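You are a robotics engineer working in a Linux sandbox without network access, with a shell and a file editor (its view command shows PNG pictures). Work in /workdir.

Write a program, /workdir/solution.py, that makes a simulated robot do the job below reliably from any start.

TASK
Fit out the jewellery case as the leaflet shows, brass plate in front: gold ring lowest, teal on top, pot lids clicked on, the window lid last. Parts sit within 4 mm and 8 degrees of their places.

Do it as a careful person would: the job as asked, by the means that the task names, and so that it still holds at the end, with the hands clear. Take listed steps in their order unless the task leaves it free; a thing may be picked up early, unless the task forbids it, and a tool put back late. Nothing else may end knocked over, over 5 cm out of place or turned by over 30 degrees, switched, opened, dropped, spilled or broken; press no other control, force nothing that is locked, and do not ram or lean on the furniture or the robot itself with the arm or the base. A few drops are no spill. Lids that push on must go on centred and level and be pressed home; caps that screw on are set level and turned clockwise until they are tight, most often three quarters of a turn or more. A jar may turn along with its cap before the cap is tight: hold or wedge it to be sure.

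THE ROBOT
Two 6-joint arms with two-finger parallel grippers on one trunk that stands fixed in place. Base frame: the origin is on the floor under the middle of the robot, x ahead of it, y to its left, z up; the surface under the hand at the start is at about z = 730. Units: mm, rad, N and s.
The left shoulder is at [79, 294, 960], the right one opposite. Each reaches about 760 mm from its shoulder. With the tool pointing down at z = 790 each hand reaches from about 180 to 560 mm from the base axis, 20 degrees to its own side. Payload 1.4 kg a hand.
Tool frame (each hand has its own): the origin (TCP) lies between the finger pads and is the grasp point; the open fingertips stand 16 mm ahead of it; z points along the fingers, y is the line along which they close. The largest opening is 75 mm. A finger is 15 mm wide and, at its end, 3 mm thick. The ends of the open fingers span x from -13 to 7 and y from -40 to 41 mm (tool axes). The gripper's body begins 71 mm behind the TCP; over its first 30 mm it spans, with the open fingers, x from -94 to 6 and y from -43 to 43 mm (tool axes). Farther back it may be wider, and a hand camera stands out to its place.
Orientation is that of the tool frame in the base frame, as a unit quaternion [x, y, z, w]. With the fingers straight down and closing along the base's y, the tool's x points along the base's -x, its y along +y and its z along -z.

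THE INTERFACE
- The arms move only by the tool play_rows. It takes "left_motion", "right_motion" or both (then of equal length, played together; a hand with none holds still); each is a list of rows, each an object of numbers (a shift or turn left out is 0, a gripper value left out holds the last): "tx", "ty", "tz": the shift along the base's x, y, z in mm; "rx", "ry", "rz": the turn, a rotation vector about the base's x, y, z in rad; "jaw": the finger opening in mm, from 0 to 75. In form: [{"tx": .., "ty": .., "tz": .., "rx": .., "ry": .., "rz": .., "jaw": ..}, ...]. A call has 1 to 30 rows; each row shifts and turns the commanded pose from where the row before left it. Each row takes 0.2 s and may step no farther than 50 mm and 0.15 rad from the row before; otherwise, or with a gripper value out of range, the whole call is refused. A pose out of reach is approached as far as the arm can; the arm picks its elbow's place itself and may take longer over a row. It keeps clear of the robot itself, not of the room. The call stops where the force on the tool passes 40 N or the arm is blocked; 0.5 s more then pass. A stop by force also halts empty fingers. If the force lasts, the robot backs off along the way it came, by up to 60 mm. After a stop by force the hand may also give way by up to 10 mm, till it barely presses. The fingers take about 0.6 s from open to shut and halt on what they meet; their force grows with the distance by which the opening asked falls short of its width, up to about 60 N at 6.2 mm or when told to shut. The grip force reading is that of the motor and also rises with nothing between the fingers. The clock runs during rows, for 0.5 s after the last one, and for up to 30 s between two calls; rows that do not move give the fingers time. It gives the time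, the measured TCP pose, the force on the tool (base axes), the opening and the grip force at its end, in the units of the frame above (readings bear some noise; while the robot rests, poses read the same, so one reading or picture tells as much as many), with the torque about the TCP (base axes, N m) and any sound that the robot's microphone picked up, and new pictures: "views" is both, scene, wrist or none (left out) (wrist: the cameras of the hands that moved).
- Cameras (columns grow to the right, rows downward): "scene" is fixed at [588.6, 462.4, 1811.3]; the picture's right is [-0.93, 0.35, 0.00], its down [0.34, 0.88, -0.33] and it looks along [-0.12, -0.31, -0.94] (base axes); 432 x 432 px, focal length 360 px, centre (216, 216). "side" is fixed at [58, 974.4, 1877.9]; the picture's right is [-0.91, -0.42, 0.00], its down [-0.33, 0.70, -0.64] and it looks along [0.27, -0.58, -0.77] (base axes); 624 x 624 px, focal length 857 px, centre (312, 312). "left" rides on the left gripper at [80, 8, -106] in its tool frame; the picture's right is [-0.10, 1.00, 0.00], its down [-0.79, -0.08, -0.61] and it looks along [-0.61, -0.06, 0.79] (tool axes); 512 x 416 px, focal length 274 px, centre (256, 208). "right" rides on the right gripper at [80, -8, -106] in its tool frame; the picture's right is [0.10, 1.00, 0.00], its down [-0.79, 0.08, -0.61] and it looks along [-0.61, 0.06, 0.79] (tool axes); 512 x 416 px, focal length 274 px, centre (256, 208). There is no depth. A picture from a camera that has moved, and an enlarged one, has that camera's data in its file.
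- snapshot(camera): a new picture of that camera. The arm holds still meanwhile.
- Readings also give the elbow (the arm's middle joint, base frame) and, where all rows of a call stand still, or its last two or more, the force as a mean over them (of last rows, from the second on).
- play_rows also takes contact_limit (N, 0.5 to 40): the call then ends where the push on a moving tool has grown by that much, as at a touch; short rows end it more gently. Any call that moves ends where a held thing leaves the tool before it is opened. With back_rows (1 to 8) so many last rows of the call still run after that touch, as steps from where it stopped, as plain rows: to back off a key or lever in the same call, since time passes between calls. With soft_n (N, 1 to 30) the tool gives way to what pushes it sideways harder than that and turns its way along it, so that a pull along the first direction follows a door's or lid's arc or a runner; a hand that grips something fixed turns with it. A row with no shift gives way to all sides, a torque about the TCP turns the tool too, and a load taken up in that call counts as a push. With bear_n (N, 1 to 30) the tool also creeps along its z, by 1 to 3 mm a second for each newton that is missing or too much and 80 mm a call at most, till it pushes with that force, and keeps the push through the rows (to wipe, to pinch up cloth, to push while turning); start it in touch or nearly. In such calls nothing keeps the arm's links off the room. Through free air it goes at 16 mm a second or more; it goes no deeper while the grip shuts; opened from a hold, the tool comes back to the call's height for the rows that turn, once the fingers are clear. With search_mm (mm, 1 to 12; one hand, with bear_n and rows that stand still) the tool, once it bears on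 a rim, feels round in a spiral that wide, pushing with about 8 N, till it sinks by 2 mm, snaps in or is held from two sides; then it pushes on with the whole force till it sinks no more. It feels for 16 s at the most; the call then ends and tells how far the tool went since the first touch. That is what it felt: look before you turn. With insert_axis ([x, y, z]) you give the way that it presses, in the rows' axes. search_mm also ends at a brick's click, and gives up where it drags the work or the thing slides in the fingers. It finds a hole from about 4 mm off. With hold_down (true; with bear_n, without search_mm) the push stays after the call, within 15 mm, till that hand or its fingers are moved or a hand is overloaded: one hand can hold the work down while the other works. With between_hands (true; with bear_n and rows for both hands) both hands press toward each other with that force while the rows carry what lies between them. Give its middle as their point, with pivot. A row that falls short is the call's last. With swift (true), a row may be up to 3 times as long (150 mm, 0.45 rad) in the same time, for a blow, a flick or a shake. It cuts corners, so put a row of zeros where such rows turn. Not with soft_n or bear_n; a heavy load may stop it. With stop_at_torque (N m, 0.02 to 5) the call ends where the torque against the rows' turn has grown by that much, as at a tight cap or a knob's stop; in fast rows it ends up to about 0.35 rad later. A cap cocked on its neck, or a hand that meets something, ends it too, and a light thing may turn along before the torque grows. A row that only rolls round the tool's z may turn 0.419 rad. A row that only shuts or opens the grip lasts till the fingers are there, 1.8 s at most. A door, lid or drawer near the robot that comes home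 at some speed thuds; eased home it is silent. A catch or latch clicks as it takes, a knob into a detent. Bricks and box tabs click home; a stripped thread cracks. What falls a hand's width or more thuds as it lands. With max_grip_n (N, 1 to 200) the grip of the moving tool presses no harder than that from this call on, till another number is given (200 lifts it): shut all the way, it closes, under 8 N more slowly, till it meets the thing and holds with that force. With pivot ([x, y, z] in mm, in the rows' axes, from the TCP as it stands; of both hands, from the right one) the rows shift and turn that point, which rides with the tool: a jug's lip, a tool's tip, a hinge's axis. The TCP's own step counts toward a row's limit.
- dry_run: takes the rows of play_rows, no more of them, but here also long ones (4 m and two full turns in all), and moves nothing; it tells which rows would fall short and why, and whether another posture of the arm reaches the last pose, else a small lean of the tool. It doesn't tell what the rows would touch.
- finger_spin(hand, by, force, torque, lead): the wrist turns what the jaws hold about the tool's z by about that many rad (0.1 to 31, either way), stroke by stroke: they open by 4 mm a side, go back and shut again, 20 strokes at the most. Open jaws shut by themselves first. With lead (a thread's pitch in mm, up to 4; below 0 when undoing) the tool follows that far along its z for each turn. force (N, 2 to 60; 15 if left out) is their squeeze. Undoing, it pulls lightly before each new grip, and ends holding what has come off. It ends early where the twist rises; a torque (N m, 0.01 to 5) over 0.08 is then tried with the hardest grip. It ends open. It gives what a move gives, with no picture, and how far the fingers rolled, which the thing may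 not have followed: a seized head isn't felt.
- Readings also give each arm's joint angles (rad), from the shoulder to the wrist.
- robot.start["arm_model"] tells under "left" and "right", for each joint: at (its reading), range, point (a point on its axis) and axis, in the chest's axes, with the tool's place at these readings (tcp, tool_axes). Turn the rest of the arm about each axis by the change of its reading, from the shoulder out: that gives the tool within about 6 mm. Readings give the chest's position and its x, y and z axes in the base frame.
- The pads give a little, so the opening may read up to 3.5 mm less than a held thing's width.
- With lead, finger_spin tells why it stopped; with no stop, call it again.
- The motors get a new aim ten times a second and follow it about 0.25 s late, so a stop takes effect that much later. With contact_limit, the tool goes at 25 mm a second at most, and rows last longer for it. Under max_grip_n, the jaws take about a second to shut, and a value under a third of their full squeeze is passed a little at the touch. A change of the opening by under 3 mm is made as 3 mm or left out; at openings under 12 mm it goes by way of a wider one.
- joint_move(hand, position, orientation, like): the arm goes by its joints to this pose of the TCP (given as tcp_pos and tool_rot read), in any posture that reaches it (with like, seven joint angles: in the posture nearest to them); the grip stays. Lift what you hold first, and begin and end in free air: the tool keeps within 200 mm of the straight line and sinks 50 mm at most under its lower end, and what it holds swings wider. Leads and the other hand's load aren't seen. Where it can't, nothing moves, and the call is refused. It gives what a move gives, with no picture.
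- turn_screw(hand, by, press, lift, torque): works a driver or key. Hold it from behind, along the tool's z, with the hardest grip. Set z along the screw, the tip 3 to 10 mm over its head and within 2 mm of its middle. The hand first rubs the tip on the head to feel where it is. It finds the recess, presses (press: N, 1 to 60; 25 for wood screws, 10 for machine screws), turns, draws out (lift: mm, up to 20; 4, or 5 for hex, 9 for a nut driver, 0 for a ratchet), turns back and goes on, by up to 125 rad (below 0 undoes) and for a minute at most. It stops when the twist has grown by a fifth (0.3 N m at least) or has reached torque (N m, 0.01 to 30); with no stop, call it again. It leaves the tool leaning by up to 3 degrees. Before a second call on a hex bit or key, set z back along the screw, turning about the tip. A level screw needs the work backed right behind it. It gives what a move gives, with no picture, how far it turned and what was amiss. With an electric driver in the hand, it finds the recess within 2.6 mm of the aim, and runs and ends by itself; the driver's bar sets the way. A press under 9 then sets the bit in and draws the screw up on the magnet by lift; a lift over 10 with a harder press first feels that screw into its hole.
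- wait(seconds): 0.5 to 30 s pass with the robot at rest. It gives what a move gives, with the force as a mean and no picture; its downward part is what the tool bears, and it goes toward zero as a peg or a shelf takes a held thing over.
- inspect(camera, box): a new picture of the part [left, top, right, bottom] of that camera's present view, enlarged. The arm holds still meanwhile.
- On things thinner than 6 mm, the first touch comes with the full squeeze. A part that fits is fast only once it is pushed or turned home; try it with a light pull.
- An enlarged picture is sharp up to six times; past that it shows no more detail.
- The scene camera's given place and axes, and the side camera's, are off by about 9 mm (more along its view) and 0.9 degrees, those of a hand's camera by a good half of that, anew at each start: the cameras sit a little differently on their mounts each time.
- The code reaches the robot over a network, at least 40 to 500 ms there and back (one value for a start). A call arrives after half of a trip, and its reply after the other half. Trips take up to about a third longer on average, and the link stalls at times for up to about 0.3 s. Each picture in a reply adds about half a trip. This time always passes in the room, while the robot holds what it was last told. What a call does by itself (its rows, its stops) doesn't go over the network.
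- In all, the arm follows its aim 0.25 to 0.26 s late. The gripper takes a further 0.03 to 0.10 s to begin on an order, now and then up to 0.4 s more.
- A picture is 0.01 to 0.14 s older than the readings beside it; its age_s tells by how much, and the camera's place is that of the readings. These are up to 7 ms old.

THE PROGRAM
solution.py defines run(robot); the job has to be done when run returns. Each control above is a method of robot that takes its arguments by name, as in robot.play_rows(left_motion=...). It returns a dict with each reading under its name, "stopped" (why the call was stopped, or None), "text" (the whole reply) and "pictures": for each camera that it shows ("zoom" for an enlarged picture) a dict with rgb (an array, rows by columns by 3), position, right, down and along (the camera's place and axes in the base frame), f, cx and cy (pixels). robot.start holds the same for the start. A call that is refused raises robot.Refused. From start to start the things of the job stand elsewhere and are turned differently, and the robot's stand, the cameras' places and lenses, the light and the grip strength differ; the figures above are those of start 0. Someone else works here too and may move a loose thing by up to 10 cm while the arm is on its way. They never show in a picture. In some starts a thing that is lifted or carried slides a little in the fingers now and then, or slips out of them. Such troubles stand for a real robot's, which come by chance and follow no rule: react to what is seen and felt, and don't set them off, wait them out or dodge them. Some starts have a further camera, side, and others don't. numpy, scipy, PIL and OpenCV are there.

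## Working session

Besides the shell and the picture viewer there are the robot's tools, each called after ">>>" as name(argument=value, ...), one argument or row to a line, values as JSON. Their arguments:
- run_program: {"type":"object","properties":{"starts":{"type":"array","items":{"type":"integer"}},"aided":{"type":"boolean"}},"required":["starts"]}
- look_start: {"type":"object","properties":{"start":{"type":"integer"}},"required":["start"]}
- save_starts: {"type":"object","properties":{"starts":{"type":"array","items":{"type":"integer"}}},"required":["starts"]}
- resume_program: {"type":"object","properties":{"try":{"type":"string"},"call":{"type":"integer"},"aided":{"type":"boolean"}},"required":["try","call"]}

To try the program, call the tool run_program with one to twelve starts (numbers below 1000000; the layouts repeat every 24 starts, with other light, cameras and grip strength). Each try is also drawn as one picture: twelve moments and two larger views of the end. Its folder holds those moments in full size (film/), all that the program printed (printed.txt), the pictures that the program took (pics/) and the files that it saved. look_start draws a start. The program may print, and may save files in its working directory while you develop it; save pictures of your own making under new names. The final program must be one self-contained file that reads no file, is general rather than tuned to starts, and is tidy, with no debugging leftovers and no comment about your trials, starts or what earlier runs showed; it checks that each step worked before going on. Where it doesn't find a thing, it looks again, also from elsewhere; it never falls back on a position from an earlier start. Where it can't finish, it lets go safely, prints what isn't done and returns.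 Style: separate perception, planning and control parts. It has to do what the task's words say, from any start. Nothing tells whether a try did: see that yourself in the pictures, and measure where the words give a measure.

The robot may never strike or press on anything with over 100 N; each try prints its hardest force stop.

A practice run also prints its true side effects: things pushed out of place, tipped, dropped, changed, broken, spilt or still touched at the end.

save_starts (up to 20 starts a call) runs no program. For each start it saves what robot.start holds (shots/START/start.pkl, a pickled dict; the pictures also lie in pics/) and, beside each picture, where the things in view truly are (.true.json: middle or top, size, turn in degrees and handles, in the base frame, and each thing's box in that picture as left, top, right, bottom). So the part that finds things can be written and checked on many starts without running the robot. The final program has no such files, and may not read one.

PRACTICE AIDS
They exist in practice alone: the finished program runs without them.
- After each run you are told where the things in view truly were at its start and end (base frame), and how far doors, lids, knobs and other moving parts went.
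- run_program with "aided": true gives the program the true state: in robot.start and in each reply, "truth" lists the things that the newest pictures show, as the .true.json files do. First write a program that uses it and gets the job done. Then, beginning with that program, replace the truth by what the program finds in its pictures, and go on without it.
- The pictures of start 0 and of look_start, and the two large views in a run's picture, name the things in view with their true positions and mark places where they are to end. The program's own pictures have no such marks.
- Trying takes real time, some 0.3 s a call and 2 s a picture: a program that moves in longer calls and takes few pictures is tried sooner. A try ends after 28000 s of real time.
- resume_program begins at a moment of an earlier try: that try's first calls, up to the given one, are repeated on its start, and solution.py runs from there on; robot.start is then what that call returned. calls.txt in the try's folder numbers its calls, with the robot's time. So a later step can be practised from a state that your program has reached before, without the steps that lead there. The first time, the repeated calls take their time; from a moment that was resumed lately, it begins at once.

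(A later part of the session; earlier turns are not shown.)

View /workdir/runs/039_start165/film.png

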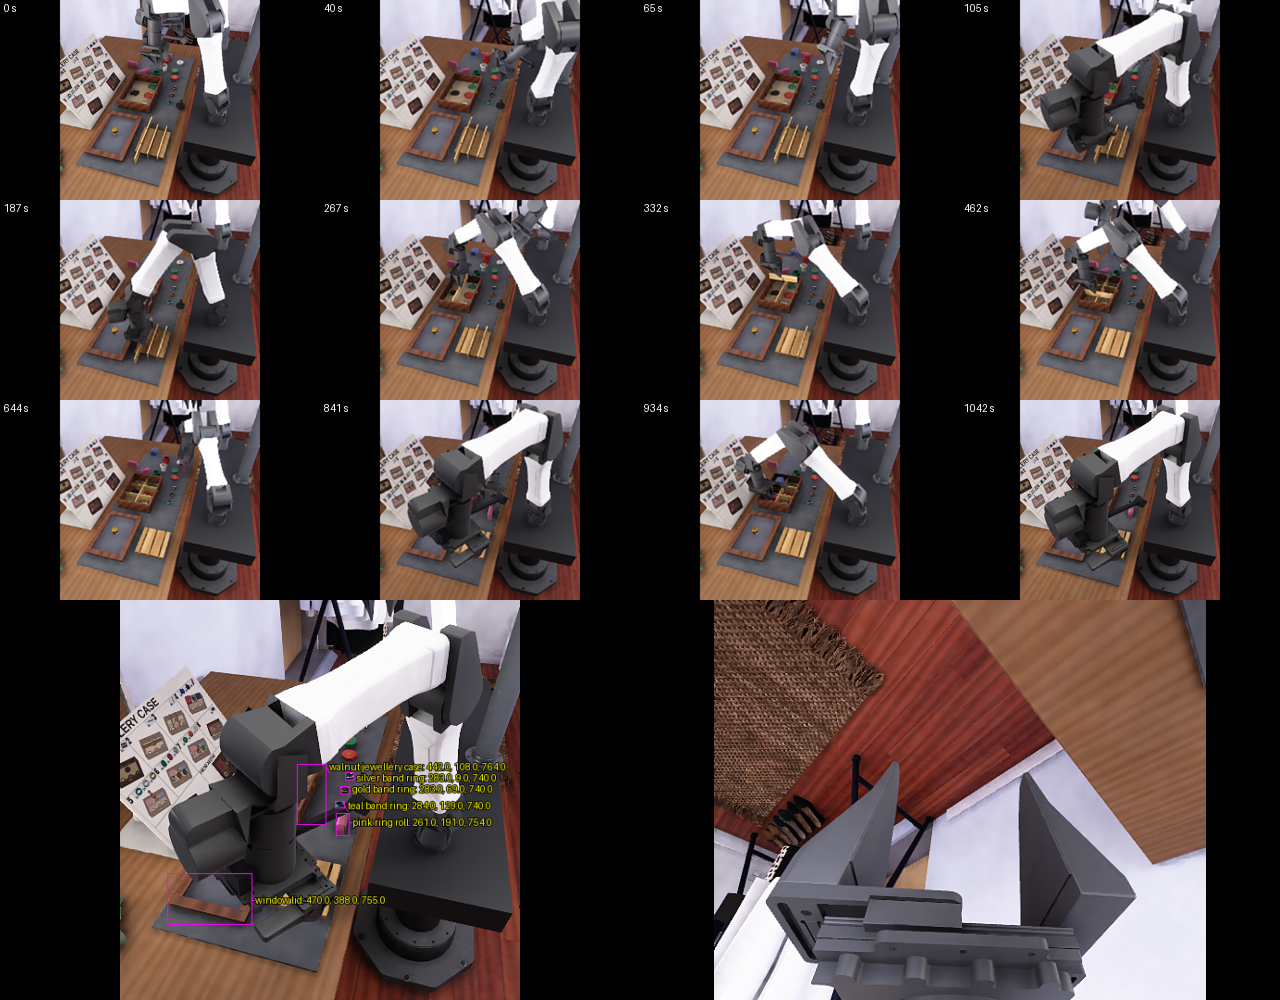

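```bash
cd /workdir; sed -n '520,532p' runs/039_start165/calls.txt | cut -c1-420; ls runs/039_start165/film; cat src/20_arm.py; grep -n "def stand_room" -B3 -A12 src/10_shapes.py; grep -n "class Gripper" -A50 src/10_shapes.py
```

```text
520 984.7 s play_rows
521 997.4 s play_rows
522 1000.0 s play_rows
523 1001.2 s play_rows
524 1002.4 s play_rows
525 1003.6 s play_rows
526 1004.8 s play_rows
527 1005.8 s play_rows
528 1007.3 s play_rows
529 1008.1 s joint_move
530 1009.5 s play_rows
531 1010.3 s joint_move
532 1011.8 s play_rows
00_0s.png
01_40s.png
02_65s.png
03_105s.png
04_187s.png
05_267s.png
06_332s.png
07_462s.png
08_644s.png
09_841s.png
10_934s.png
11_1042s.png

# ============================================================================ models of the arms

JOINTS = [0, 1, 3, 4, 5, 6]
STAND_TOP = 876.0


def _spin(axis, angles):
    """Rotation matrices about one coordinate axis for an array of angles."""
    i, j = (axis + 1) % 3, (axis + 2) % 3
    out = np.zeros(np.shape(angles) + (3, 3))
    out[..., axis, axis] = 1
    out[..., i, i] = out[..., j, j] = np.cos(angles)
    out[..., j, i] = np.sin(angles)
    out[..., i, j] = -out[..., j, i]
    return out


def stand_room(points):
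    """How far points are from where the robot halts before its own stand: the top plate and the two pedestals on it."""
    x, y, z = np.moveaxis(points, -1, 0)
    plate = np.max([x - 163, z - STAND_TOP, np.abs(y) - 450], axis=0)
    return np.minimum(plate, np.maximum(np.hypot(x - 60, np.abs(y) - 300) - 75, z - 1060))


class Kinematics:
    """A yaw joint, three pitch joints, a side joint and a roll joint, solved in closed form.

    Angles are counted right-handed from the pose with arm and tool pointing straight up.
    """

    ZERO = np.array([0, 0, 0, 0, np.pi / 2, 0])

    def __init__(self, start, side):
        model = start['arm_model'][side]
        points = np.array(model['point'])[JOINTS] + np.round(start['chest position'])
        axes = unit(np.array(model['axis'])[JOINTS])
        motion, at, along = np.eye(4), [], []
        for point, axis, angle in zip(points, axes, self.ZERO - np.array(model['at'])[JOINTS]):
            at.append(apply(motion, point))
            along.append(motion[:3, :3] @ axis)
            motion = motion @ turn(axis * angle, point)
        tcp = apply(motion, model['tcp'] + np.round(start['chest position']))
        wrist = np.r_[at[5][:2], at[4][2]]
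        self.signs = np.sign(np.sum(along * np.array([Z, Y, Y, Y, X, Z]), axis=1))
        self.limits = np.sort(self.angles(np.array(model['range']).T), axis=0)
        self.base = np.r_[at[0][:2], at[1][2]]
        self.links = np.diff([self.base, at[1], at[2], at[3], wrist, tcp], axis=0) * [1, 0, 1]
        self.straight = -np.arctan2(self.links[2, 0], self.links[2, 2])

    def angles(self, readings):
        return (np.asarray(readings)[..., JOINTS] - self.ZERO) * self.signs

    def chain(self, q):
        """The tool pose, a point on each joint axis, and the axes."""
        rotation, point, points, axes = np.eye(3), self.base, [], []
        for axis, angle, link in zip((2, 1, 1, 1, 0, 2), q, (0, 1, 2, 3, None, 4)):
            points.append(point)
            axes.append(rotation[:, axis])
            rotation = rotation @ _spin(axis, angle)
            if link is not None:
                point = point + rotation @ self.links[link]
        return frame(rotation, point), np.array(points), np.array(axes)

    def pose(self, q):
        return self.chain(q)[0]

    def jacobian(self, q, point=None):
        pose, points, axes = self.chain(q)
        point = pose[:3, 3] if point is None else point
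        return np.vstack([np.cross(axes, point - points).T, axes.T])

    def solve(self, poses):
        """Elbow-up joint angles for one pose or many, and how far they are from any limit."""
        rotation = poses[..., :3, :3]
        wrist = poses[..., :3, 3] - rotation @ self.links[4] - self.base
        heading = np.arctan2(wrist[..., 1], wrist[..., 0])
        local = _spin(2, -heading) @ rotation
        pitch = np.arctan2(local[..., 0, 2], local[..., 2, 2]) % (2 * np.pi)
        out = np.hypot(wrist[..., 0], wrist[..., 1]) - self.links[0, 0] - self.links[3, 2] * np.sin(pitch)
        up = wrist[..., 2] - self.links[3, 2] * np.cos(pitch)
        upper, fore = norm(self.links[1]), norm(self.links[2])
        cosine = (out ** 2 + up ** 2 - upper ** 2 - fore ** 2) / (2 * upper * fore)
        bend = np.arccos(np.clip(cosine, -1, 1))
        shoulder = np.arctan2(out, up) - np.arctan2(fore * np.sin(bend), upper + fore * np.cos(bend))
        elbow = bend + self.straight
        q = np.stack([heading, shoulder, elbow, pitch - shoulder - elbow,
                      -np.arcsin(np.clip(local[..., 1, 2], -1, 1)),
                      np.arctan2(local[..., 1, 0], local[..., 1, 1])], -1)
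        room = np.minimum(q - self.limits[0], self.limits[1] - q).min(-1)
        return q, np.minimum(room, np.where(cosine < 1, bend - 0.2, 0.8 - cosine))

    def confined(self, q):
        """The nearest joint angles that the arm can be told to take."""
        low = self.limits[0].copy()
        low[2] = self.straight + 0.1
        return np.clip(q, low + 0.005, self.limits[1] - 0.005)

    def nearest(self, pose):
        """Joint angles for a pose; where it is out of reach, the tool leans as little as will bring it there."""
        across = unit(np.cross(Z, pose[:3, 3] - self.base))
        q, room = self.solve(pose)
        if room < 0.03:
            leans = np.array(sorted(span(0.6, 0.01), key=abs))
            q, room = self.solve(np.array([turn(across * lean, pose[:3, 3]) @ pose for lean in leans]))
            q = q[np.argmax(np.minimum(room, 0.03) - 0.1 * np.abs(leans))]
        return self.confined(q)

    def limbs(self, q):
        """Balls, as centre and radius, that cover the arm and its hand."""
        pose, points, _ = self.chain(q)
        spine = np.vstack([np.linspace(a, b, 7) for a, b in itertools.pairwise(points[1:5])])
        return np.vstack([np.c_[spine, np.full(len(spine), 50)], np.pad(apply(pose, Gripper(75).skin()[::5]), ((0, 0), (0, 1)), constant_values=8)])

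    def weight_torques(self, q):
        """Roughly what the arm's own weight puts on each joint, in N m."""
        pose, points, axes = self.chain(q)
        masses = [(1.3, points[1:3].mean(0), 2), (1.0, points[2:4].mean(0), 3), (0.6, points[3:5].mean(0), 4),
                  (0.25, apply(pose, [-44, 0, -130]), 5), (0.7, apply(pose, [-40, 0, -80]), 6)]
        torques = np.zeros(6)
        for mass, centre, carriers in masses:
            lever = centre - points[:carriers]
            torques[:carriers] += 0.00981 * mass * (lever[:, 0] * axes[:carriers, 1] - lever[:, 1] * axes[:carriers, 0])
        return torques

    def motor_angles(self, reply, side):
        """The joint readings, sharpened by the finer readings of the tool and the elbow."""
        q = self.angles(reply[f'{side}_joint angles'])
        tool = frame(Rotation.from_quat(reply[f'{side}_tool_rot']).as_matrix(), reply[f'{side}_tcp_pos'])
        pose, points, _ = self.chain(q)
        rows = np.vstack([self.jacobian(q), self.jacobian(q, points[2])[:3] * [1, 1, 0, 0, 0, 0], np.eye(6)])
        misses = np.r_[difference(tool, pose), reply[f'{side}_elbow'] - points[2], np.zeros(6)]
        noise = np.repeat([0.12, 0.0009, 0.15, 0.0006], [3, 3, 3, 6])
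        return q + np.linalg.lstsq(rows / noise[:, None], misses / noise, rcond=None)[0]

170:class Gripper:
171-    """The hand at one opening, in the tool frame."""
172-
173-    # Along a finger: z, x of its back edge, and its inner and outer face beyond half the opening.
174-    PROFILE = np.array([[-71, -94, 2.7, 26], [-54, -94, 2.7, 25.5], [-50, -80, 2.5, 23.8], [-38, -57, 1.9, 18.7],
175-                        [-28, -42.8, 1.4, 14.5], [-16, -32.7, 0.8, 9.5], [-9, -26.8, 0.45, 7.05],
176-                        [-2, -20.85, 0.1, 5.95], [8, -12.7, 0, 4.15], [15.8, -5.2, 0, 2.75]])
177-    FRONT, TIP, EYE = 6.0, 15.8, (80, 0, -106)
178-    bounds = np.array([-94, -66, -150]), np.array([FRONT, 66, TIP])
179-
180-    def __init__(self, gap):
181-        self.gap = gap
182-
183-    def hides(self, points, eye):
184-        return _ray_depth(self, points, eye) < 1.0
185-
186-    def distance(self, points):
187-        x, y, z = np.moveaxis(points, -1, 0)
188-        back, inner, outer = (np.interp(z, self.PROFILE[:, 0], column) for column in self.PROFILE.T[1:])
189-        side = np.abs(y) - self.gap / 2
190-        fingers = reduce(np.maximum, [x - self.FRONT, back - x, z - self.TIP, -72 - z, inner - side, side - outer])
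191-        housing = reduce(np.maximum, [x - self.FRONT, -94 - x, z + 53, np.abs(y) - 45])
192-        return np.minimum(fingers, housing)
193-
194-    def edges(self):
195-        """The edges of the open fingers that the hand's own camera sees."""
196-        shape = Shape()
197-        z, back, inner, outer = self.PROFILE[3:].T
198-        for sign in (1, -1):
199-            def y(beyond):
200-                return sign * (self.gap / 2 + beyond)
201-            shape.line(*zip(np.full(len(z), self.FRONT), y(outer), z), (self.FRONT, y(0), self.TIP),
202-                       *list(zip(back, y(inner), z))[:0:-1])
203-            shape.line((self.FRONT, y(0.2), 0), (self.FRONT, y(2.75), -38))
204-        return shape
205-
206-    def skin(self):
207-        """Points that cover the fingers, the housing, the wrist and the camera."""
208-        z = np.r_[np.arange(self.TIP, -20, -4), np.arange(-22, -72, -8)]
209-        back, inner, outer = (np.interp(z, self.PROFILE[:, 0], column) for column in self.PROFILE.T[1:])
210-        points = [np.c_[self.FRONT + share * (back - self.FRONT), sign * (self.gap / 2 + face), z]
211-                  for share in (0, 0.25, 0.5, 0.75, 1) for face in (inner, outer) for sign in (1, -1)]
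212-        points.append(grid(np.linspace(-94, self.FRONT, 6), span(45, 15), [-54, -90]))
213-        points.append(grid([-75, -44, -13], [-30, 0, 30], [-130, -180, -230, -270]))
214-        points.append(grid([20, 45], [-12, 12], [-112]))
215-        points.append(grid([70, 85, 100], [-22, 0, 22], [-100, -115, -132]))
216-        return np.vstack(points)
217-
```

```bash
cd /workdir; ls; wc -l src/*; grep -c "heard: snap" runs/039_*/out.txt
```

```text
__pycache__
dev
exp
pics
runs
shots
solution.py
src
src_v1
src_v2
src_v3
src_v4
start0
tmp
   119 src/00_base.py
   217 src/10_shapes.py
   270 src/12_things.py
   135 src/20_arm.py
   106 src/22_calib.py
   184 src/30_view.py
   175 src/40_survey.py
   402 src/50_plan.py
   310 src/60_hand.py
   629 src/70_job.py
  2547 total
runs/039_start144/out.txt:3
runs/039_start147/out.txt:3
runs/039_start150/out.txt:3
runs/039_start151/out.txt:3
runs/039_start152/out.txt:3
runs/039_start154/out.txt:3
runs/039_start156/out.txt:3
runs/039_start158/out.txt:2
runs/039_start162/out.txt:3
runs/039_start165/out.txt:0
```

```bash
cd /workdir; cat src/70_job.py
```

```text
# ============================================================================ the job

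# The scores from which a fit counts where little or some else could be mistaken for the part.
FAINT, SURE = 0.3, 0.42

# The share of the allowed error within which a part is left alone.
GOOD = 0.72

# A part is lined up this far over a gate.
HEADROOM = 3.2


class Job:
    """Looks, picks, places and checks, one part after the other."""

    def __init__(self, robot):
        self.hands = [Hand(robot, side) for side in ('left', 'right')]
        self.hands[1].partner, self.hands[0].partner = self.hands
        self.scene = Scene(standing(400, 130, MAT))
        self.busy, self.helper, self.done = set(self.hands), None, []

    # ------------------------------------------------------------------ moving about

    def travel(self, hand, goal, **options):
        """Take a hand, and the part that it holds, to a tool pose; the other hand gets out of the way first."""
        for other in self.busy - {hand}:
            self.park(other)
        self.busy.add(hand)
        hand.travel(route(hand, goal, self.scene, hand.cargo), **options)

    def park(self, hand):
        side = np.sign(hand.kinematics.base[1])
        hand.travel(route(hand, shift([250, side * 560, 1000]) @ tool_axes(side * 0.9, 0.1), self.scene))
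        self.busy.discard(hand)
        self.helper = None

    def look_from(self, hand, q, jaw=75):
        self.travel(hand, hand.kinematics.pose(q), jaw=jaw, look=True)
        return hand.view()

    def nearest_hand(self, point):
        return min(self.hands, key=lambda hand: norm(point - hand.kinematics.base))

    # ------------------------------------------------------------------ finding things

    def sight_case(self, hand, guess, reach, swing):
        """Add what the hand's camera sees of the empty case and of the fingers to the calibration."""
        view = hand.view()
        fingers, case = find_fingers(view, hand), find_case(view, guess, reach, swing)
        log('  sight', hand.side, round(fingers.support * 100), round(case.support * 100), case.count, difference(case.pose, self.scene.case)[:3]) #dev
        if fingers.support > 0.5:
            hand.calibration.finger_sightings.append(sighting_of(hand, view, fingers, [0.3] * 3 + [0.002] * 3))
        if case.support < 0.5 or case.count < 150:
            return False
        hand.calibration.case_sightings.append(sighting_of(hand, view, case, [0.4] * 3 + [0.0015] * 3))
        self.scene.place_case(calibrate([each.calibration for each in self.hands], case.pose if reach > 100 else self.scene.case))
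        return True

    def calibrate(self, hand, spots, reach):
        """Find the case by looking at some spots, then learn the arm's errors from views of it."""
        known = []
        for spot in spots:
            q, _ = lookout(hand, self.scene, spot + grid(span(reach / 2, reach / 2), span(reach, reach), [30]), known, MAT + 170)
            if q is not None:
                known.append(self.look_from(hand, q))
                if self.sight_case(hand, standing(*spot, yaw_of(self.scene.case)), reach + 30, 0.4 if self.scene.disturbed else 0.2):
                    break
        else:
            raise CaseLost('the case was not found')
        for count, q in enumerate(calibration_tour(hand, self.scene, 6)):
            self.look_from(hand, q, jaw=(55, 35, 75)[count % 3])
            self.sight_case(hand, self.scene.case, 30 if count < 2 else 15, 0.1 * (count < 2))
        log('  strain', hand.side, hand.calibration.strain(self.scene.case), np.mean(hand.calibration.deviations ** 2) * 6, np.abs(hand.calibration.deviations).max(), norm(hand.calibration.misses(self.scene.case), axis=1)) #dev
        if len(hand.calibration.case_sightings) < 4 or hand.calibration.strain(self.scene.case) > 25:
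            raise CaseLost(f'the {hand.side} camera did not see the case stay in one place')

    def scan(self, hand, spots, views, enough, most):
        """Take further views of some spots for as long as they add enough."""
        for _ in range(most):
            q, gain = lookout(hand, self.scene, spots, views)
            log('  scan', hand.side, round(gain * 100)) #dev
            if gain < enough:
                break
            views.append(self.look_from(hand, q, jaw=0))

    def scan_table(self, hand, views, enough):
        spots = apply(self.table_area[0], grid(*(span(half, 45) for half in self.table_area[1]), [15]))
        mine = [self.nearest_hand(spot) is hand and not self.scene.within_case(shift(spot)) for spot in spots]
        self.scan(hand, spots[mine], views, enough, 5)

    @property
    def table_area(self):
        return self.scene.table @ shift([-40, -30, 0]), (230, 450)

    def look_round(self, attempts=3):
        """Calibrate both arms and take views of the table, all over again if the case is moved meanwhile."""
        (left, right), views = self.hands, []
        try:
            self.calibrate(left, [np.array([500, y, MAT]) for y in (130, 130, 280, 0, -150)], 150)
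            self.scan_table(left, views, 0.05)
            self.calibrate(right, [self.scene.case[:3, 3]] * 3, 40)
            self.scan_table(right, views, 0.05)
            return views
        except CaseLost:
            if attempts == 1:
                raise
        self.scene.disturbed = any(hand.calibration.case_sightings for hand in self.hands)
        for hand in self.hands:
            hand.calibration.case_sightings.clear()
        return self.look_round(attempts - 1)

    def survey(self):
        """Find every part."""
        scene, views = self.scene, self.look_round()
        model = Scene(scene.case)
        model.add_rack(np.eye(4))
        rack = model.loaded_rack()
        large, small = [rack, scene.parts[-1]], scene.parts[3:-1]
        for swing in (0.1, 0.5, np.pi):
            large = find_parts(views, scene, large, self.table_area, swing)
            if rack.pose is not None and scene.rack is None:
                scene.add_rack(rack.pose)
            small = find_parts(views, scene, small, self.table_area)
            if not large + small:
                keep('survey', views, scene.bodies()) #dev
                return order_by_reach(self.hands, scene)
            for hand in self.hands[::-1]:
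                self.scan_table(hand, views, 0.008)
        raise Trouble('not found: ' + ', '.join(part.name for part in large + small))

    def search(self, hand, part):
        """Find a part, or the rack with it, that is not where it was: first round there, then all over the table."""
        thing = self.scene.loaded_rack() if part.racked else part
        scene = self.scene.without_rack() if part.racked else self.scene
        last, views = thing.pose, [hand.view()]
        spots = apply(surroundings(last)[0], grid(span(120, 40), span(120, 40), [15]))
        for each in [None] * 3 + self.hands:
            if each:
                self.scan_table(each, views, 0.03)
            else:
                self.scan(hand, spots, views, 0.01, 1)
            if not find_parts(views, scene, [thing], self.table_area if each else surroundings(last), anywhere=True):
                keep('found ' + part.name, views[-3:], [thing.body]) #dev
                return self.scene.move_rack(thing.pose) if part.racked else None
            thing.pose = last
        raise Trouble(f'the {part.name} was not found again')

    def spot(self, view, part, reach, swing=0.2, enough=SURE):
        """Look for a loose part near where it was last seen; tells whether it is there."""
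        if part.racked:
            score, fit = locate(view, self.scene.loaded_rack(), self.scene.rack.pose, reach, [], swing / 3, GLARE)
            log('  rack', round(score * 100), fit.count, difference(fit.pose, self.scene.rack.pose) * [1, 1, 1, 57, 57, 57]) #dev
            if score > enough:
                self.scene.move_rack(fit.pose)
            return score > enough
        score, fit = locate(view, part, part.pose, reach, self.scene.bodies(but=part), swing, GLARE)
        log('  spot', part.name, round(score * 100), fit.count, difference(fit.pose, part.pose) * [1, 1, 1, 57, 57, 57]) #dev
        if score > enough:
            part.pose = nearest_twin(part.kind, fit.pose, part.pose)
        return score > enough

    def spot_neighbours(self, view, part, offset):
        """Bring the things near a part up to date; they were thought to be off by about the same offset, or have been moved."""
        scene = self.scene
        for other in scene.parts:
            near = other is not part and not other.inside and other.kind.radius < 50 and norm(other.pose[:2, 3] - part.pose[:2, 3]) < 200
            if near and view.sees(apply(shift(offset) @ other.pose, other.shape.core), scene.bodies(but=other), 10).mean() > 0.8:
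                last = other.pose
                if not self.spot(view, other, 8 + norm(offset)) and find_parts([view], scene, [other], surroundings(last)):
                    other.pose = last

    def tell_round_side(self, part):
        """Look at a lying roll from one end, since from above its round side looks like its flat one."""
        if part.kind is ROLL and tilt_of(part.pose) > 1:
            hand, q = end_view(self.hands, self.scene, part)
            self.look_from(hand, q)
            view, others = hand.closeup(apply(part.pose, 18 * Z), 160), self.scene.bodies(but=part)
            _, fit = locate(view, part, part.pose, 22, others, 0.2, GLARE)
            finds = [locate(view, part, fit.pose @ turn(X * angle, 18 * Z), 4, others, 0.05, GLARE) for angle in (0, np.pi)]
            score, fit = max(finds, key=lambda find: find[0])
            log('  round side', [round(100 * find[0]) for find in finds]) #dev
            keep('side ' + part.name, [view], [Body(part.shape, fit.pose)]) #dev
            if score > SURE:
                part.pose = fit.pose

    def sure_case(self, views, others, but, reach):
        """The case's pose in some views; where they show too little of it, the last one."""
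        fit = fit_case(views, self.scene, others, but, reach)
        log('  case', round(fit.support * 100), fit.count, difference(fit.pose, self.scene.case) * [1, 1, 1, 1e3, 1e3, 1e3]) #dev
        if fit.count < 80:
            return self.scene.case
        if fit.support < 0.35:
            keep('lost case', views, [Body(CASE, fit.pose)]) #dev
            raise CaseLost('the case is not where it was')
        return fit.pose

    def search_case(self):
        """Find the case again with a free hand's camera."""
        scene, known = self.scene, []
        spots = apply(scene.case, grid(span(120, 60), span(150, 75), [40]))
        for hand in [hand for hand in self.hands if not hand.grasp] * 2:
            q, _ = lookout(hand, scene, spots, known, MAT + 170)
            if q is not None:
                known.append(self.look_from(hand, q))
                fit = find_case(known[-1], scene.case, 110, 0.4, scene.filled_case())
                log('  search case', round(fit.support * 100), fit.count, difference(fit.pose, scene.case)) #dev
                if fit.support > 0.45 and fit.count > 150:
                    scene.move_case(standing(*fit.pose[:2, 3], scene.table[2, 3], np.arctan2(fit.pose[1, 0], fit.pose[0, 0])))
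                    return

    def call_helper(self, hand, part):
        """Have the other hand's camera watch the held part, if it can get there."""
        helper = hand.partner
        q = watch_post(helper, hand, self.scene, part, shift(Z * part.kind.gates[0].height) @ nearest_twin(part.kind, destination(self.scene, part), part.pose))
        log('  helper', None if q is None else (helper.kinematics.pose(q) @ helper.calibration.mount)[:3, 3] - part.pose[:3, 3]) #dev
        if q is not None:
            self.busy.add(helper)
            helper.travel(route(helper, helper.kinematics.pose(q), self.scene), jaw=75)
            self.helper = helper

    def watch_load(self, hand, views, part, slide):
        """Bring the grip up to date; tells how far the part has slid in it."""
        guess = hand.pose @ inverse(hand.grasp.pose)
        score, fit = fit_load(views, part, hand.pose, guess, self.scene.bodies(but=part), slide)
        step = difference(inverse(hand.pose) @ fit.pose, inverse(hand.grasp.pose))
        log('  load', round(score * 100), fit.count, step * [1, 1, 1, 1e3, 1e3, 1e3], 'gap', hand.gap) #dev
        part.pose = fit.pose if score > FAINT else guess
        hand.grasp = hand.grasp._replace(pose=inverse(part.pose) @ hand.pose)
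        return max(norm(step[:3]), 40 * norm(step[3:]))

    def watch(self, hand, part, slide=3):
        """Look at the held part and at the place where it is going."""
        scene, part.pose = self.scene, hand.pose @ inverse(hand.grasp.pose)
        views = [hand.view(), hand.closeup(apply(hand.pose, [12, 0, 22]))] if part.kind.radius < 50 else [hand.view()]
        scene.move_case(self.sure_case(views, [part.body], part, 12 if slide > 3 else 3))
        if self.helper:
            view = self.helper.closeup(apply(part.pose, 10 * Z), 2 * part.kind.radius + 110)
            view.hands.append(hand.body)
            view.move(scene.case @ inverse(self.sure_case([view], [part.body], part, 12)))
            view.hands[1] = hand.body
            views.append(view)
        slid = self.watch_load(hand, views, part, slide)
        if part.kind is POT_LID and slide > 3 and brings_pot(views[1:], part, scene):
            raise PotLifted(f'the {part.name} does not come off its pot')
        for other in part.onto:
            fit = refine(views[1:], other.shape, other.pose, belief([0.7, 0.7, 0.4, 0.01, 0.01, 0.02]), scene.bodies(but=other), reaches=(6, 4, 3))
            log('  onto', round(fit.support * 100), fit.count, difference(fit.pose, other.pose) * [1, 1, 1, 1e3, 1e3, 1e3]) #dev
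            other.pose = fit.pose
        keep('watch ' + part.name, views, scene.bodies()) #dev
        return slid

    # ------------------------------------------------------------------ taking and placing

    def approach(self, part, aside):
        """Bring the best hand over a part and make sure where that is; gives the move to be made."""
        self.tell_round_side(part)
        for count in range(6):
            move = plan_move(self.hands, self.scene, part, aside=aside)
            if not move:
                return None
            log(' plan', part.name, describe(move, part, self.scene)) #dev
            hand, before = move.hand, part.pose
            self.travel(hand, hover_over(part.pose @ move.start @ move.grasp.pose), jaw=75, look=True)
            if part.inside:
                return move
            if self.spot(hand.view(), part, 22):
                self.spot_neighbours(hand.view(), part, part.pose[:3, 3] - before[:3, 3])
                keep('hover ' + part.name, [hand.view()], self.scene.bodies()) #dev
            else:
                keep('gone ' + part.name, [hand.view()], self.scene.bodies()) #dev
                self.search(hand, part)
< truncated lines 274-345 >
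...ose)))

    def pose_over(self, part, release, height, aim=(0, 0)):
        """The pose at a height over a part's release pose, shifted by an aim along and across its place."""
        goal = nearest_twin(part.kind, destination(self.scene, part) @ release, part.pose)
        return shift((self.scene.case @ part.place)[:3, :3] @ np.r_[aim, height]) @ goal

    def line_up(self, hand, part, pose):
        """Bring a held part to a pose close by."""
        tool = pose @ hand.grasp.pose
        log('  line up', hand.miss(tool, hand.foot) * [1, 1, 1, 1e3, 1e3, 1e3]) #dev
        if norm(hand.miss(tool, hand.foot)[:3]) > 4:
            hand.go(straight(hand.pose, tool), speed=8, free=False)
        hand.trim(tool, hand.foot, part.kind.tolerance, 3)

    def thread(self, hand, part, release, gate, aim):
        """Line a held part up finely and swing it into a narrow gate; tells whether it seems to be in."""
        for _ in range(5):
            pose, weights = entry(hand, part.kind, self.pose_over(part, release, gate.height, aim), gate)
            if hand.poise(pose @ hand.grasp.pose, hand.foot, weights, part.kind.tolerance, HEADROOM + gate.dip):
                break
            self.watch(hand, part)
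        depth = np.clip(gate.height - gate.dip, 1.5, 4)
        short = hand.swing(hand.foot, pose[2, 3] - depth)
        log('  swung %.1f of %.1f' % (depth - short, depth), weights @ hand.miss(pose @ hand.grasp.pose, hand.foot), hand.force[2]) #dev
        return short < depth + 0.5

    def work_past(self, hand, part, release, gate, below):
        """Lower a held part through a gate to a height below it, lining it up anew for as long as it catches."""
        kind, catches = part.kind, []
        for count in range(7):
            aim = clear_aim(part, gate) + likeliest_aim(kind.play[:2], catches)
            if gate.play:
                entered = self.thread(hand, part, release, gate, aim)
            else:
                entered = True
                if count:
                    self.line_up(hand, part, self.pose_over(part, release, gate.height + HEADROOM + 2, aim))
                    self.watch(hand, part)
                self.line_up(hand, part, self.pose_over(part, release, gate.height + HEADROOM, aim))
            if entered and not hand.snapped:
                hand.sink(self.pose_over(part, release, below, aim) @ hand.grasp.pose, hand.foot, kind.tolerance, kind.stride)
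            if hand.snapped:
                return
            self.watch(hand, part)
            heights = apply(part.pose, kind.feet)[:, 2] - self.pose_over(part, release, 0)[2, 3]
            log('  GATE', part.name, round(gate.height), 'try', count, 'to %.1f: %.1f %.1f' % (below, heights.mean(), heights.max()), difference(part.pose, self.pose_over(part, release, 0)) * [1, 1, 1, 1e3, 1e3, 1e3]) #dev
            if heights.mean() < max(below, 0) + 3.2 and (not gate.play or heights.max() < gate.height - 0.7):
                return
            if below < 0 and heights.max() < gate.height - 5:
                # It only rubs on its guides, and will slide home when it is let go.
                hand.relax()
                hand.sink(shift(Z * (below - heights.mean())) @ hand.pose, hand.foot, kind.tolerance, kind.stride)
                return
            miss = part.pose[:3, 3] - self.pose_over(part, release, 0, clear_aim(part, gate))[:3, 3]
            catches.append((miss @ (self.scene.case @ part.place)[:3, :3])[:2])
            if np.sum(norm(catches, axis=1) > 5) == 2:
                break
        part.failures.append((hand.side, self.pose_over(part, release, 0) @ hand.grasp.pose))
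        raise Trouble(f'the {part.name} does not go in')

    def nest(self, hand, part):
        """Slide a tipped part along the floor, wriggling it, until its low edge lies against the wall of its seat."""
        def progress():
            return (part.pose - destination(self.scene, part))[:3, 3] @ onward

        onward = unit(part.pose[:3, 2] * [1, 1, 0])
        if progress() > 0.5 and lowest(part.shape, inverse(self.scene.case) @ part.pose) > FLOOR + 2:
            raise Trouble(f'the {part.name} has come down on the wall of its seat')
        hand.relax()
        for force in (3.2, 4.2):
            pushes = [(0, 0)] * 2 + [(0.3, 0), (0.6, 0), (0.8, 0), (1, 0)] + [(1, 0.4)] * 2 + [(1, -0.4)] * 2 + [(1, 0)] * 2
            hand.yield_to([force * (along * onward + across * np.cross(Z, onward)) - 2 * Z for along, across in pushes],
                          min(apply(part.pose, part.kind.feet), key=lambda foot: foot[2]))
            hand.relax()
            self.watch(hand, part)
            log('  NESTED along %.1f across %.1f' % (progress(), (part.pose - destination(self.scene, part))[:3, 3] @ np.cross(Z, onward))) #dev
            if progress() > -0.5:
                return

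    def insert(self, part, move):
        """Lower a held part to its place, gate by gate, and let go of it there."""
        hand, kind = move.hand, part.kind
        floor = lowest(part.shape, move.release)
        gates = [gate._replace(height=gate.height - floor) for gate in kind.gates if gate.height > floor] + [Gate(0)] * (not kind.snug)
        stops = [gate.height + gate.dip + HEADROOM for gate in gates] + [-1]
        pose = self.pose_over(part, move.release, stops[0] + 1, clear_aim(part, gates[0]))
        self.line_up(hand, part, entry(hand, kind, pose, gates[0])[0] if gates[0].play else pose)
        self.watch(hand, part)
        for gate, below in zip(gates, stops[1:]):
            self.work_past(hand, part, move.release, gate, below)
        if kind.releases is NESTING:
            self.nest(hand, part)
        self.let_go(hand, move.parting, nearest_twin(kind, destination(self.scene, part), part.pose))

    def click_on(self, part):
        """Press a pot lid with shut fingers, harder and harder, unless it has snapped on; tells whether it has."""
        for _ in range(2):
            if self.hands[0].snapped:
                break
            hand, tool = plan_press(self.hands, self.scene, part)
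            self.travel(hand, hover_over(tool), jaw=0, look=True)
            tool = inverse(part.pose) @ tool
            self.scene.move_case(self.sure_case([hand.view()], [], None, 12))
            tool = part.pose @ tool
            hand.go(straight(hand.pose, shift(9 * Z) @ tool), speed=14)
            hand.trim(shift(8 * Z) @ tool, Gripper.TIP * Z, [1.5, 1.5, 3, 0.05, 0.05, 0.1], 3)
            hand.sink(shift(-2 * Z) @ tool, Gripper.TIP * Z, [1.5, 1.5, 1, 0.05, 0.05, 0.1], 6)
            for _ in range(4):
                if not hand.snapped:
                    hand.press(5.5)
                    log('  pressed', hand.side, round(np.arccos(-tool[2, 2]) / DEG), hand.miss(tool, Gripper.TIP * Z)[:3], hand.force) #dev
            hand.rise()
        return self.hands[0].snapped

    # ------------------------------------------------------------------ checking

    def good_view(self, part, known=()):
        """A hand whose camera has been brought to where it shows a part well."""
        spots = apply(part.pose, part.shape.core[:6])
        for hand in self.busy if not known else ():
            if sight((hand.pose @ hand.calibration.mount)[None], spots, self.scene)[0].mean() > 0.85 and hand.gap > 70:
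                return hand
        options = [(hand, *lookout(hand, self.scene, spots, known)) for hand in self.hands]
        hand, q, _ = max(options, key=lambda option: option[2] * (1 + 0.5 * (option[0] in self.busy)))
        if q is None:
            raise Trouble(f'no camera can be brought to look at the {part.name}')
        self.look_from(hand, q)
        return hand

    def examine(self, part):
        """Look where a part has come to rest in the case, twice if it seems amiss; gives its error as a share of what is allowed."""
        scene, closeups = self.scene, []
        for _ in range(2):
            hand, before = self.good_view(part, closeups), scene.case
            views = [hand.view(), hand.closeup(apply(part.pose, 15 * Z), max(135, 2.4 * part.kind.radius))]
            scene.move_case(self.sure_case(views, [part.body], part, 8))
            for view in closeups:
                view.move(scene.case @ inverse(before))
            closeups.append(views[1])
            score, fit = fit_seated(closeups, part, scene)
            error = misplacement(scene, part, fit.pose)
            log(' examine', part.name, hand.side, round(score * 100), fit.count, difference(fit.pose, nearest_twin(part.kind, scene.case @ part.place, fit.pose)) * [1, 1, 1, 57, 57, 57], '%.2f' % error) #dev
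            keep('examine ' + part.name, views, scene.bodies(but=part) + [Body(part.shape, fit.pose)]) #dev
            if score > SURE and error < GOOD:
                break
        part.pose = fit.pose
        return error if score > FAINT else np.inf

    # ------------------------------------------------------------------ step by step

    def move_part(self, part, aside=False):
        """Make one move with a part: to its place or to a halt."""
        holder = next((hand for hand in self.hands if hand.grasp), None)
        if holder:
            part, aside = holder.load, aside or holder.load is not part
            move = plan_move(self.hands, self.scene, part, holder, aside)
        else:
            move = self.approach(part, aside)
        if not move:
            blocker = None if aside or holder else find_blocker(self.hands, self.scene, part)
            if not blocker:
                raise Trouble(f'no arm can take the {part.name} to its place')
            return self.move_part(blocker, aside=True)
        if not holder:
            self.pick(part, move)
        move = self.carry(part, move, aside)
        (self.put_down if move.halt else self.insert)(part, move)

    def put_pot_back(self, hand):
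        """Put a pot that hangs on the held lid back into its seat."""
        parts, lid, pot = self.scene.parts, hand.load, hand.load.onto[0]
        both = Part(pot.name, LIDDED_POT, pot.colour, pot.place)
        both.pose = lid.pose @ inverse(LIDDED)
        hand.load, hand.grasp = both, hand.grasp._replace(pose=LIDDED @ hand.grasp.pose)
        self.scene.parts = [part for part in parts if part not in (lid, pot)] + [both]
        try:
            self.fit_in(both)
        finally:
            self.scene.parts = parts
            pot.pose, lid.pose, lid.inside = both.pose, both.pose @ LIDDED, True

    def find_lost(self, hand, part):
        """Find a part that has left the fingers, which may have dropped right into its place."""
        place = nearest_twin(part.kind, destination(self.scene, part), part.pose)
        if norm((part.pose - place)[:2, 3]) < 20:
            part.pose, part.inside = place, True
            part.inside = bool(np.isfinite(self.examine(part)))
        if not part.inside:
            self.search(hand, part)
            part.inside = self.scene.within_case(part.pose)

    def recover(self, trouble):
        """After a step that went wrong: draw the hands up, and look for what has been lost."""
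        for hand in self.busy - {self.helper}:
            lost = hand.load if hand.grasp and not hand.holding else None
            if lost:
                lost.pose, hand.grasp, hand.load = hand.pose @ inverse(hand.grasp.pose), None, None
            elif not hand.grasp and hand.gap < 70:
                hand.set_jaw(hand.gap + 10)
            hand.rise()
            if lost:
                log('LOST', lost.name, lost.pose[:3, 3]) #dev
                self.find_lost(hand, lost)
        if isinstance(trouble, CaseLost):
            self.search_case()
        if isinstance(trouble, PotLifted):
            self.put_pot_back(next(hand for hand in self.hands if hand.grasp))

    def may_stay(self, part):
        """Whether a part in the case sits well, or well enough if it has been put right before or cannot be."""
        error = self.examine(part)
        if error < GOOD or self.hands[0].snapped or (part.kind is POT_LID and is_plugged(self.scene, part)):
            return True
        return error < 1.1 and (error < GOOD + 0.1 * part.repairs or not plan_move(self.hands, self.scene, part))

    def fit_in(self, part):
        """Bring a part to its place and see that it is there, trying again where something goes wrong."""
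        for hand in self.hands:
            hand.snapped = False
        trouble = None
        for _ in range(12):
            try:
                if trouble:
                    self.recover(trouble)
                    trouble = None
                if part.inside:
                    if self.may_stay(part) and (part.kind is not POT_LID or self.click_on(part)):
                        return
                    part.repairs += 1
                self.move_part(part)
            except Trouble as caught:
                log('TROUBLE', caught) #dev
                trouble = caught
        raise Trouble(f'the {part.name} could not be brought to its place ({trouble or "it does not sit right"})')

    def review(self, parts):
        """Look at some parts in the case again, and put right those that have been disturbed."""
        for part in parts:
            try:
                disturbed = self.examine(part) > 0.95
            except Trouble:
                disturbed = True
            if disturbed:
                self.fit_in(part)

    def do(self):
        parts = self.scene.parts
        if self.scene.rack is None: #dev
            self.survey()
        for part in parts:
            if part.inside: continue #dev
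            checkpoint(self, part) #dev
            if part.kind is WINDOW_LID:
                top_ring = [other for other in parts if other.kind is RING][-1]
                self.review([other for other in parts if other.kind in (PILLOW, ROLL)] + [top_ring])
            self.fit_in(part)
            if part.kind is ROLL:
                self.review(part.onto)
            self.done.append(part)

    def withdraw(self):
        """Set down whatever is still held, and take the hands away from the table."""
        for hand in self.hands:
            with contextlib.suppress(Trouble):
                if hand.holding:
                    hand.rise()
                    self.move_part(hand.load, aside=True)
            with contextlib.suppress(Trouble):
                if hand.grasp:
                    hand.sink(shift(-200 * Z) @ hand.pose, hand.foot, [2, 2, 1, 0.05, 0.05, 0.05], 7)
                    self.let_go(hand, release_opening(hand.grasp.width), hand.pose @ inverse(hand.grasp.pose))
        for hand in list(self.busy):
            with contextlib.suppress(Trouble):
                self.park(hand)


def run(robot):
    job = Job(robot)
    try:
        job.do()
    except (Trouble, robot.Refused) as trouble:
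        print(f'Stopped: {trouble}.')
        print('Not done: ' + ', '.join(part.name for part in job.scene.parts if part not in job.done) + '.')
    job.withdraw()
```

```bash
cd /workdir; sed -n 270,350p src/70_job.py
```

```text
                keep('hover ' + part.name, [hand.view()], self.scene.bodies()) #dev
            else:
                keep('gone ' + part.name, [hand.view()], self.scene.bodies()) #dev
                self.search(hand, part)
                self.tell_round_side(part)
                continue
            # The two arms never quite agree on a place, so each new plan may be off by a little more.
            step = difference(part.pose, before)
            if norm(step[:3]) < 5 + 5 * count and norm(step[3:]) < 0.07 + 0.02 * count:
                return move
        raise Trouble(f'the {part.name} does not stay in one place')

    def pick(self, part, move):
        """Come down on a part, grip it and lift it."""
        hand, width = move.hand, move.grasp.width
        tool = part.pose @ move.start @ move.grasp.pose
        rise = apply(part.pose, part.shape.hull)[:, 2].max() + 4 - apply(tool, Gripper.TIP * Z)[2]
        part.failures.append((hand.side, tool))
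        hand.set_jaw(move.opening)
        hand.go(straight(hand.pose, shift(Z * rise) @ tool), speed=14)
        if part.inside:
            self.scene.move_case(self.sure_case([hand.view()], [part.body], part, 6))
        else:
            view = hand.view() if part.kind.radius > 50 else hand.closeup(apply(tool, 10 * Z))
            found = self.spot(view, part, 4, 0.05, FAINT)
            keep('pick ' + part.name, [view], [part.body]) #dev
            if not found:
                raise Trouble(f'the {part.name} is not under the hand')
        tool = part.pose @ move.start @ move.grasp.pose
        leeway = np.clip((move.opening - width) / 8, 0.6, 1.3)
        tolerance = [leeway, leeway, 1.5, 0.015, 0.015, 0.015]
        hand.trim(shift(Z * rise) @ tool, Gripper.TIP * Z, tolerance)
        if hand.sink(tool, Gripper.TIP * Z, tolerance, min(6, rise / 2.4)) > 4.2:
            raise Trouble(f'the fingers did not get down beside the {part.name}')
        hand.set_jaw(0, max_grip_n=part.kind.squeeze)
        log('  gap', hand.gap, 'of', width, hand.reply[hand.side + '_gripper_force']) #dev
        if not width - 4.8 < hand.gap < width + 2.5:
            raise Trouble(f'the fingers did not close on the {part.name}')
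        hand.grasp, hand.load, part.inside, part.racked = move.grasp, part, False, False
        part.failures.pop()
        hand.rise()

    def let_go(self, hand, opening, pose):
        """Open the fingers on a part that will come to rest at a pose, and draw the hand up."""
        part, hand.grasp, hand.load = hand.load, None, None
        part.pose, part.inside = pose, self.scene.within_case(pose)
        hand.relax()
        hand.set_jaw(opening)
        hand.rise()

    def carry(self, part, move, aside):
        """Bring a held part over the end of its move; if it has slid on the way, the move is planned anew."""
        hand = move.hand
        for _ in range(4):
            release = move.release if move.halt else destination(self.scene, part) @ move.release
            self.travel(hand, hover_over(release @ hand.grasp.pose, hand.cargo), look=True)
            if not hand.holding:
                raise Trouble(f'the {part.name} has left the fingers')
            part.pose = hand.pose @ inverse(hand.grasp.pose)
            if part.kind.watched and not move.halt and not self.helper:
                self.call_helper(hand, part)
            slid = self.watch_load(hand, [hand.view()], part, 8) if move.halt else self.watch(hand, part, 8)
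            if slid < (4 if part.kind.radius < 50 else 8):
                break
            move = plan_move(self.hands, self.scene, part, hand, aside) or move
            log(' replan', part.name, describe(move, part, self.scene)) #dev
        return move

    def put_down(self, part, move):
        """Set a held part down at a halt."""
        hand = move.hand
        tool = move.release @ hand.grasp.pose
        hand.go(straight(hand.pose, shift(Z * 12) @ tool), speed=14)
        hand.sink(shift(-12 * Z) @ tool, np.zeros(3), [1.5, 1.5, 1, 0.02, 0.02, 0.03])
        pose = hand.pose @ inverse(hand.grasp.pose)
        self.let_go(hand, move.parting, pose if tilt_of(pose) > 0.7 else standing(*pose[:2, 3], lowest(part.shape, pose), yaw_of(pose)))

    def pose_over(self, part, release, height, aim=(0, 0)):
        """The pose at a height over a part's release pose, shifted by an aim along and across its place."""
        goal = nearest_twin(part.kind, destination(self.scene, part) @ release, part.pose)
        return shift((self.scene.case @ part.place)[:3, :3] @ np.r_[aim, height]) @ goal
```

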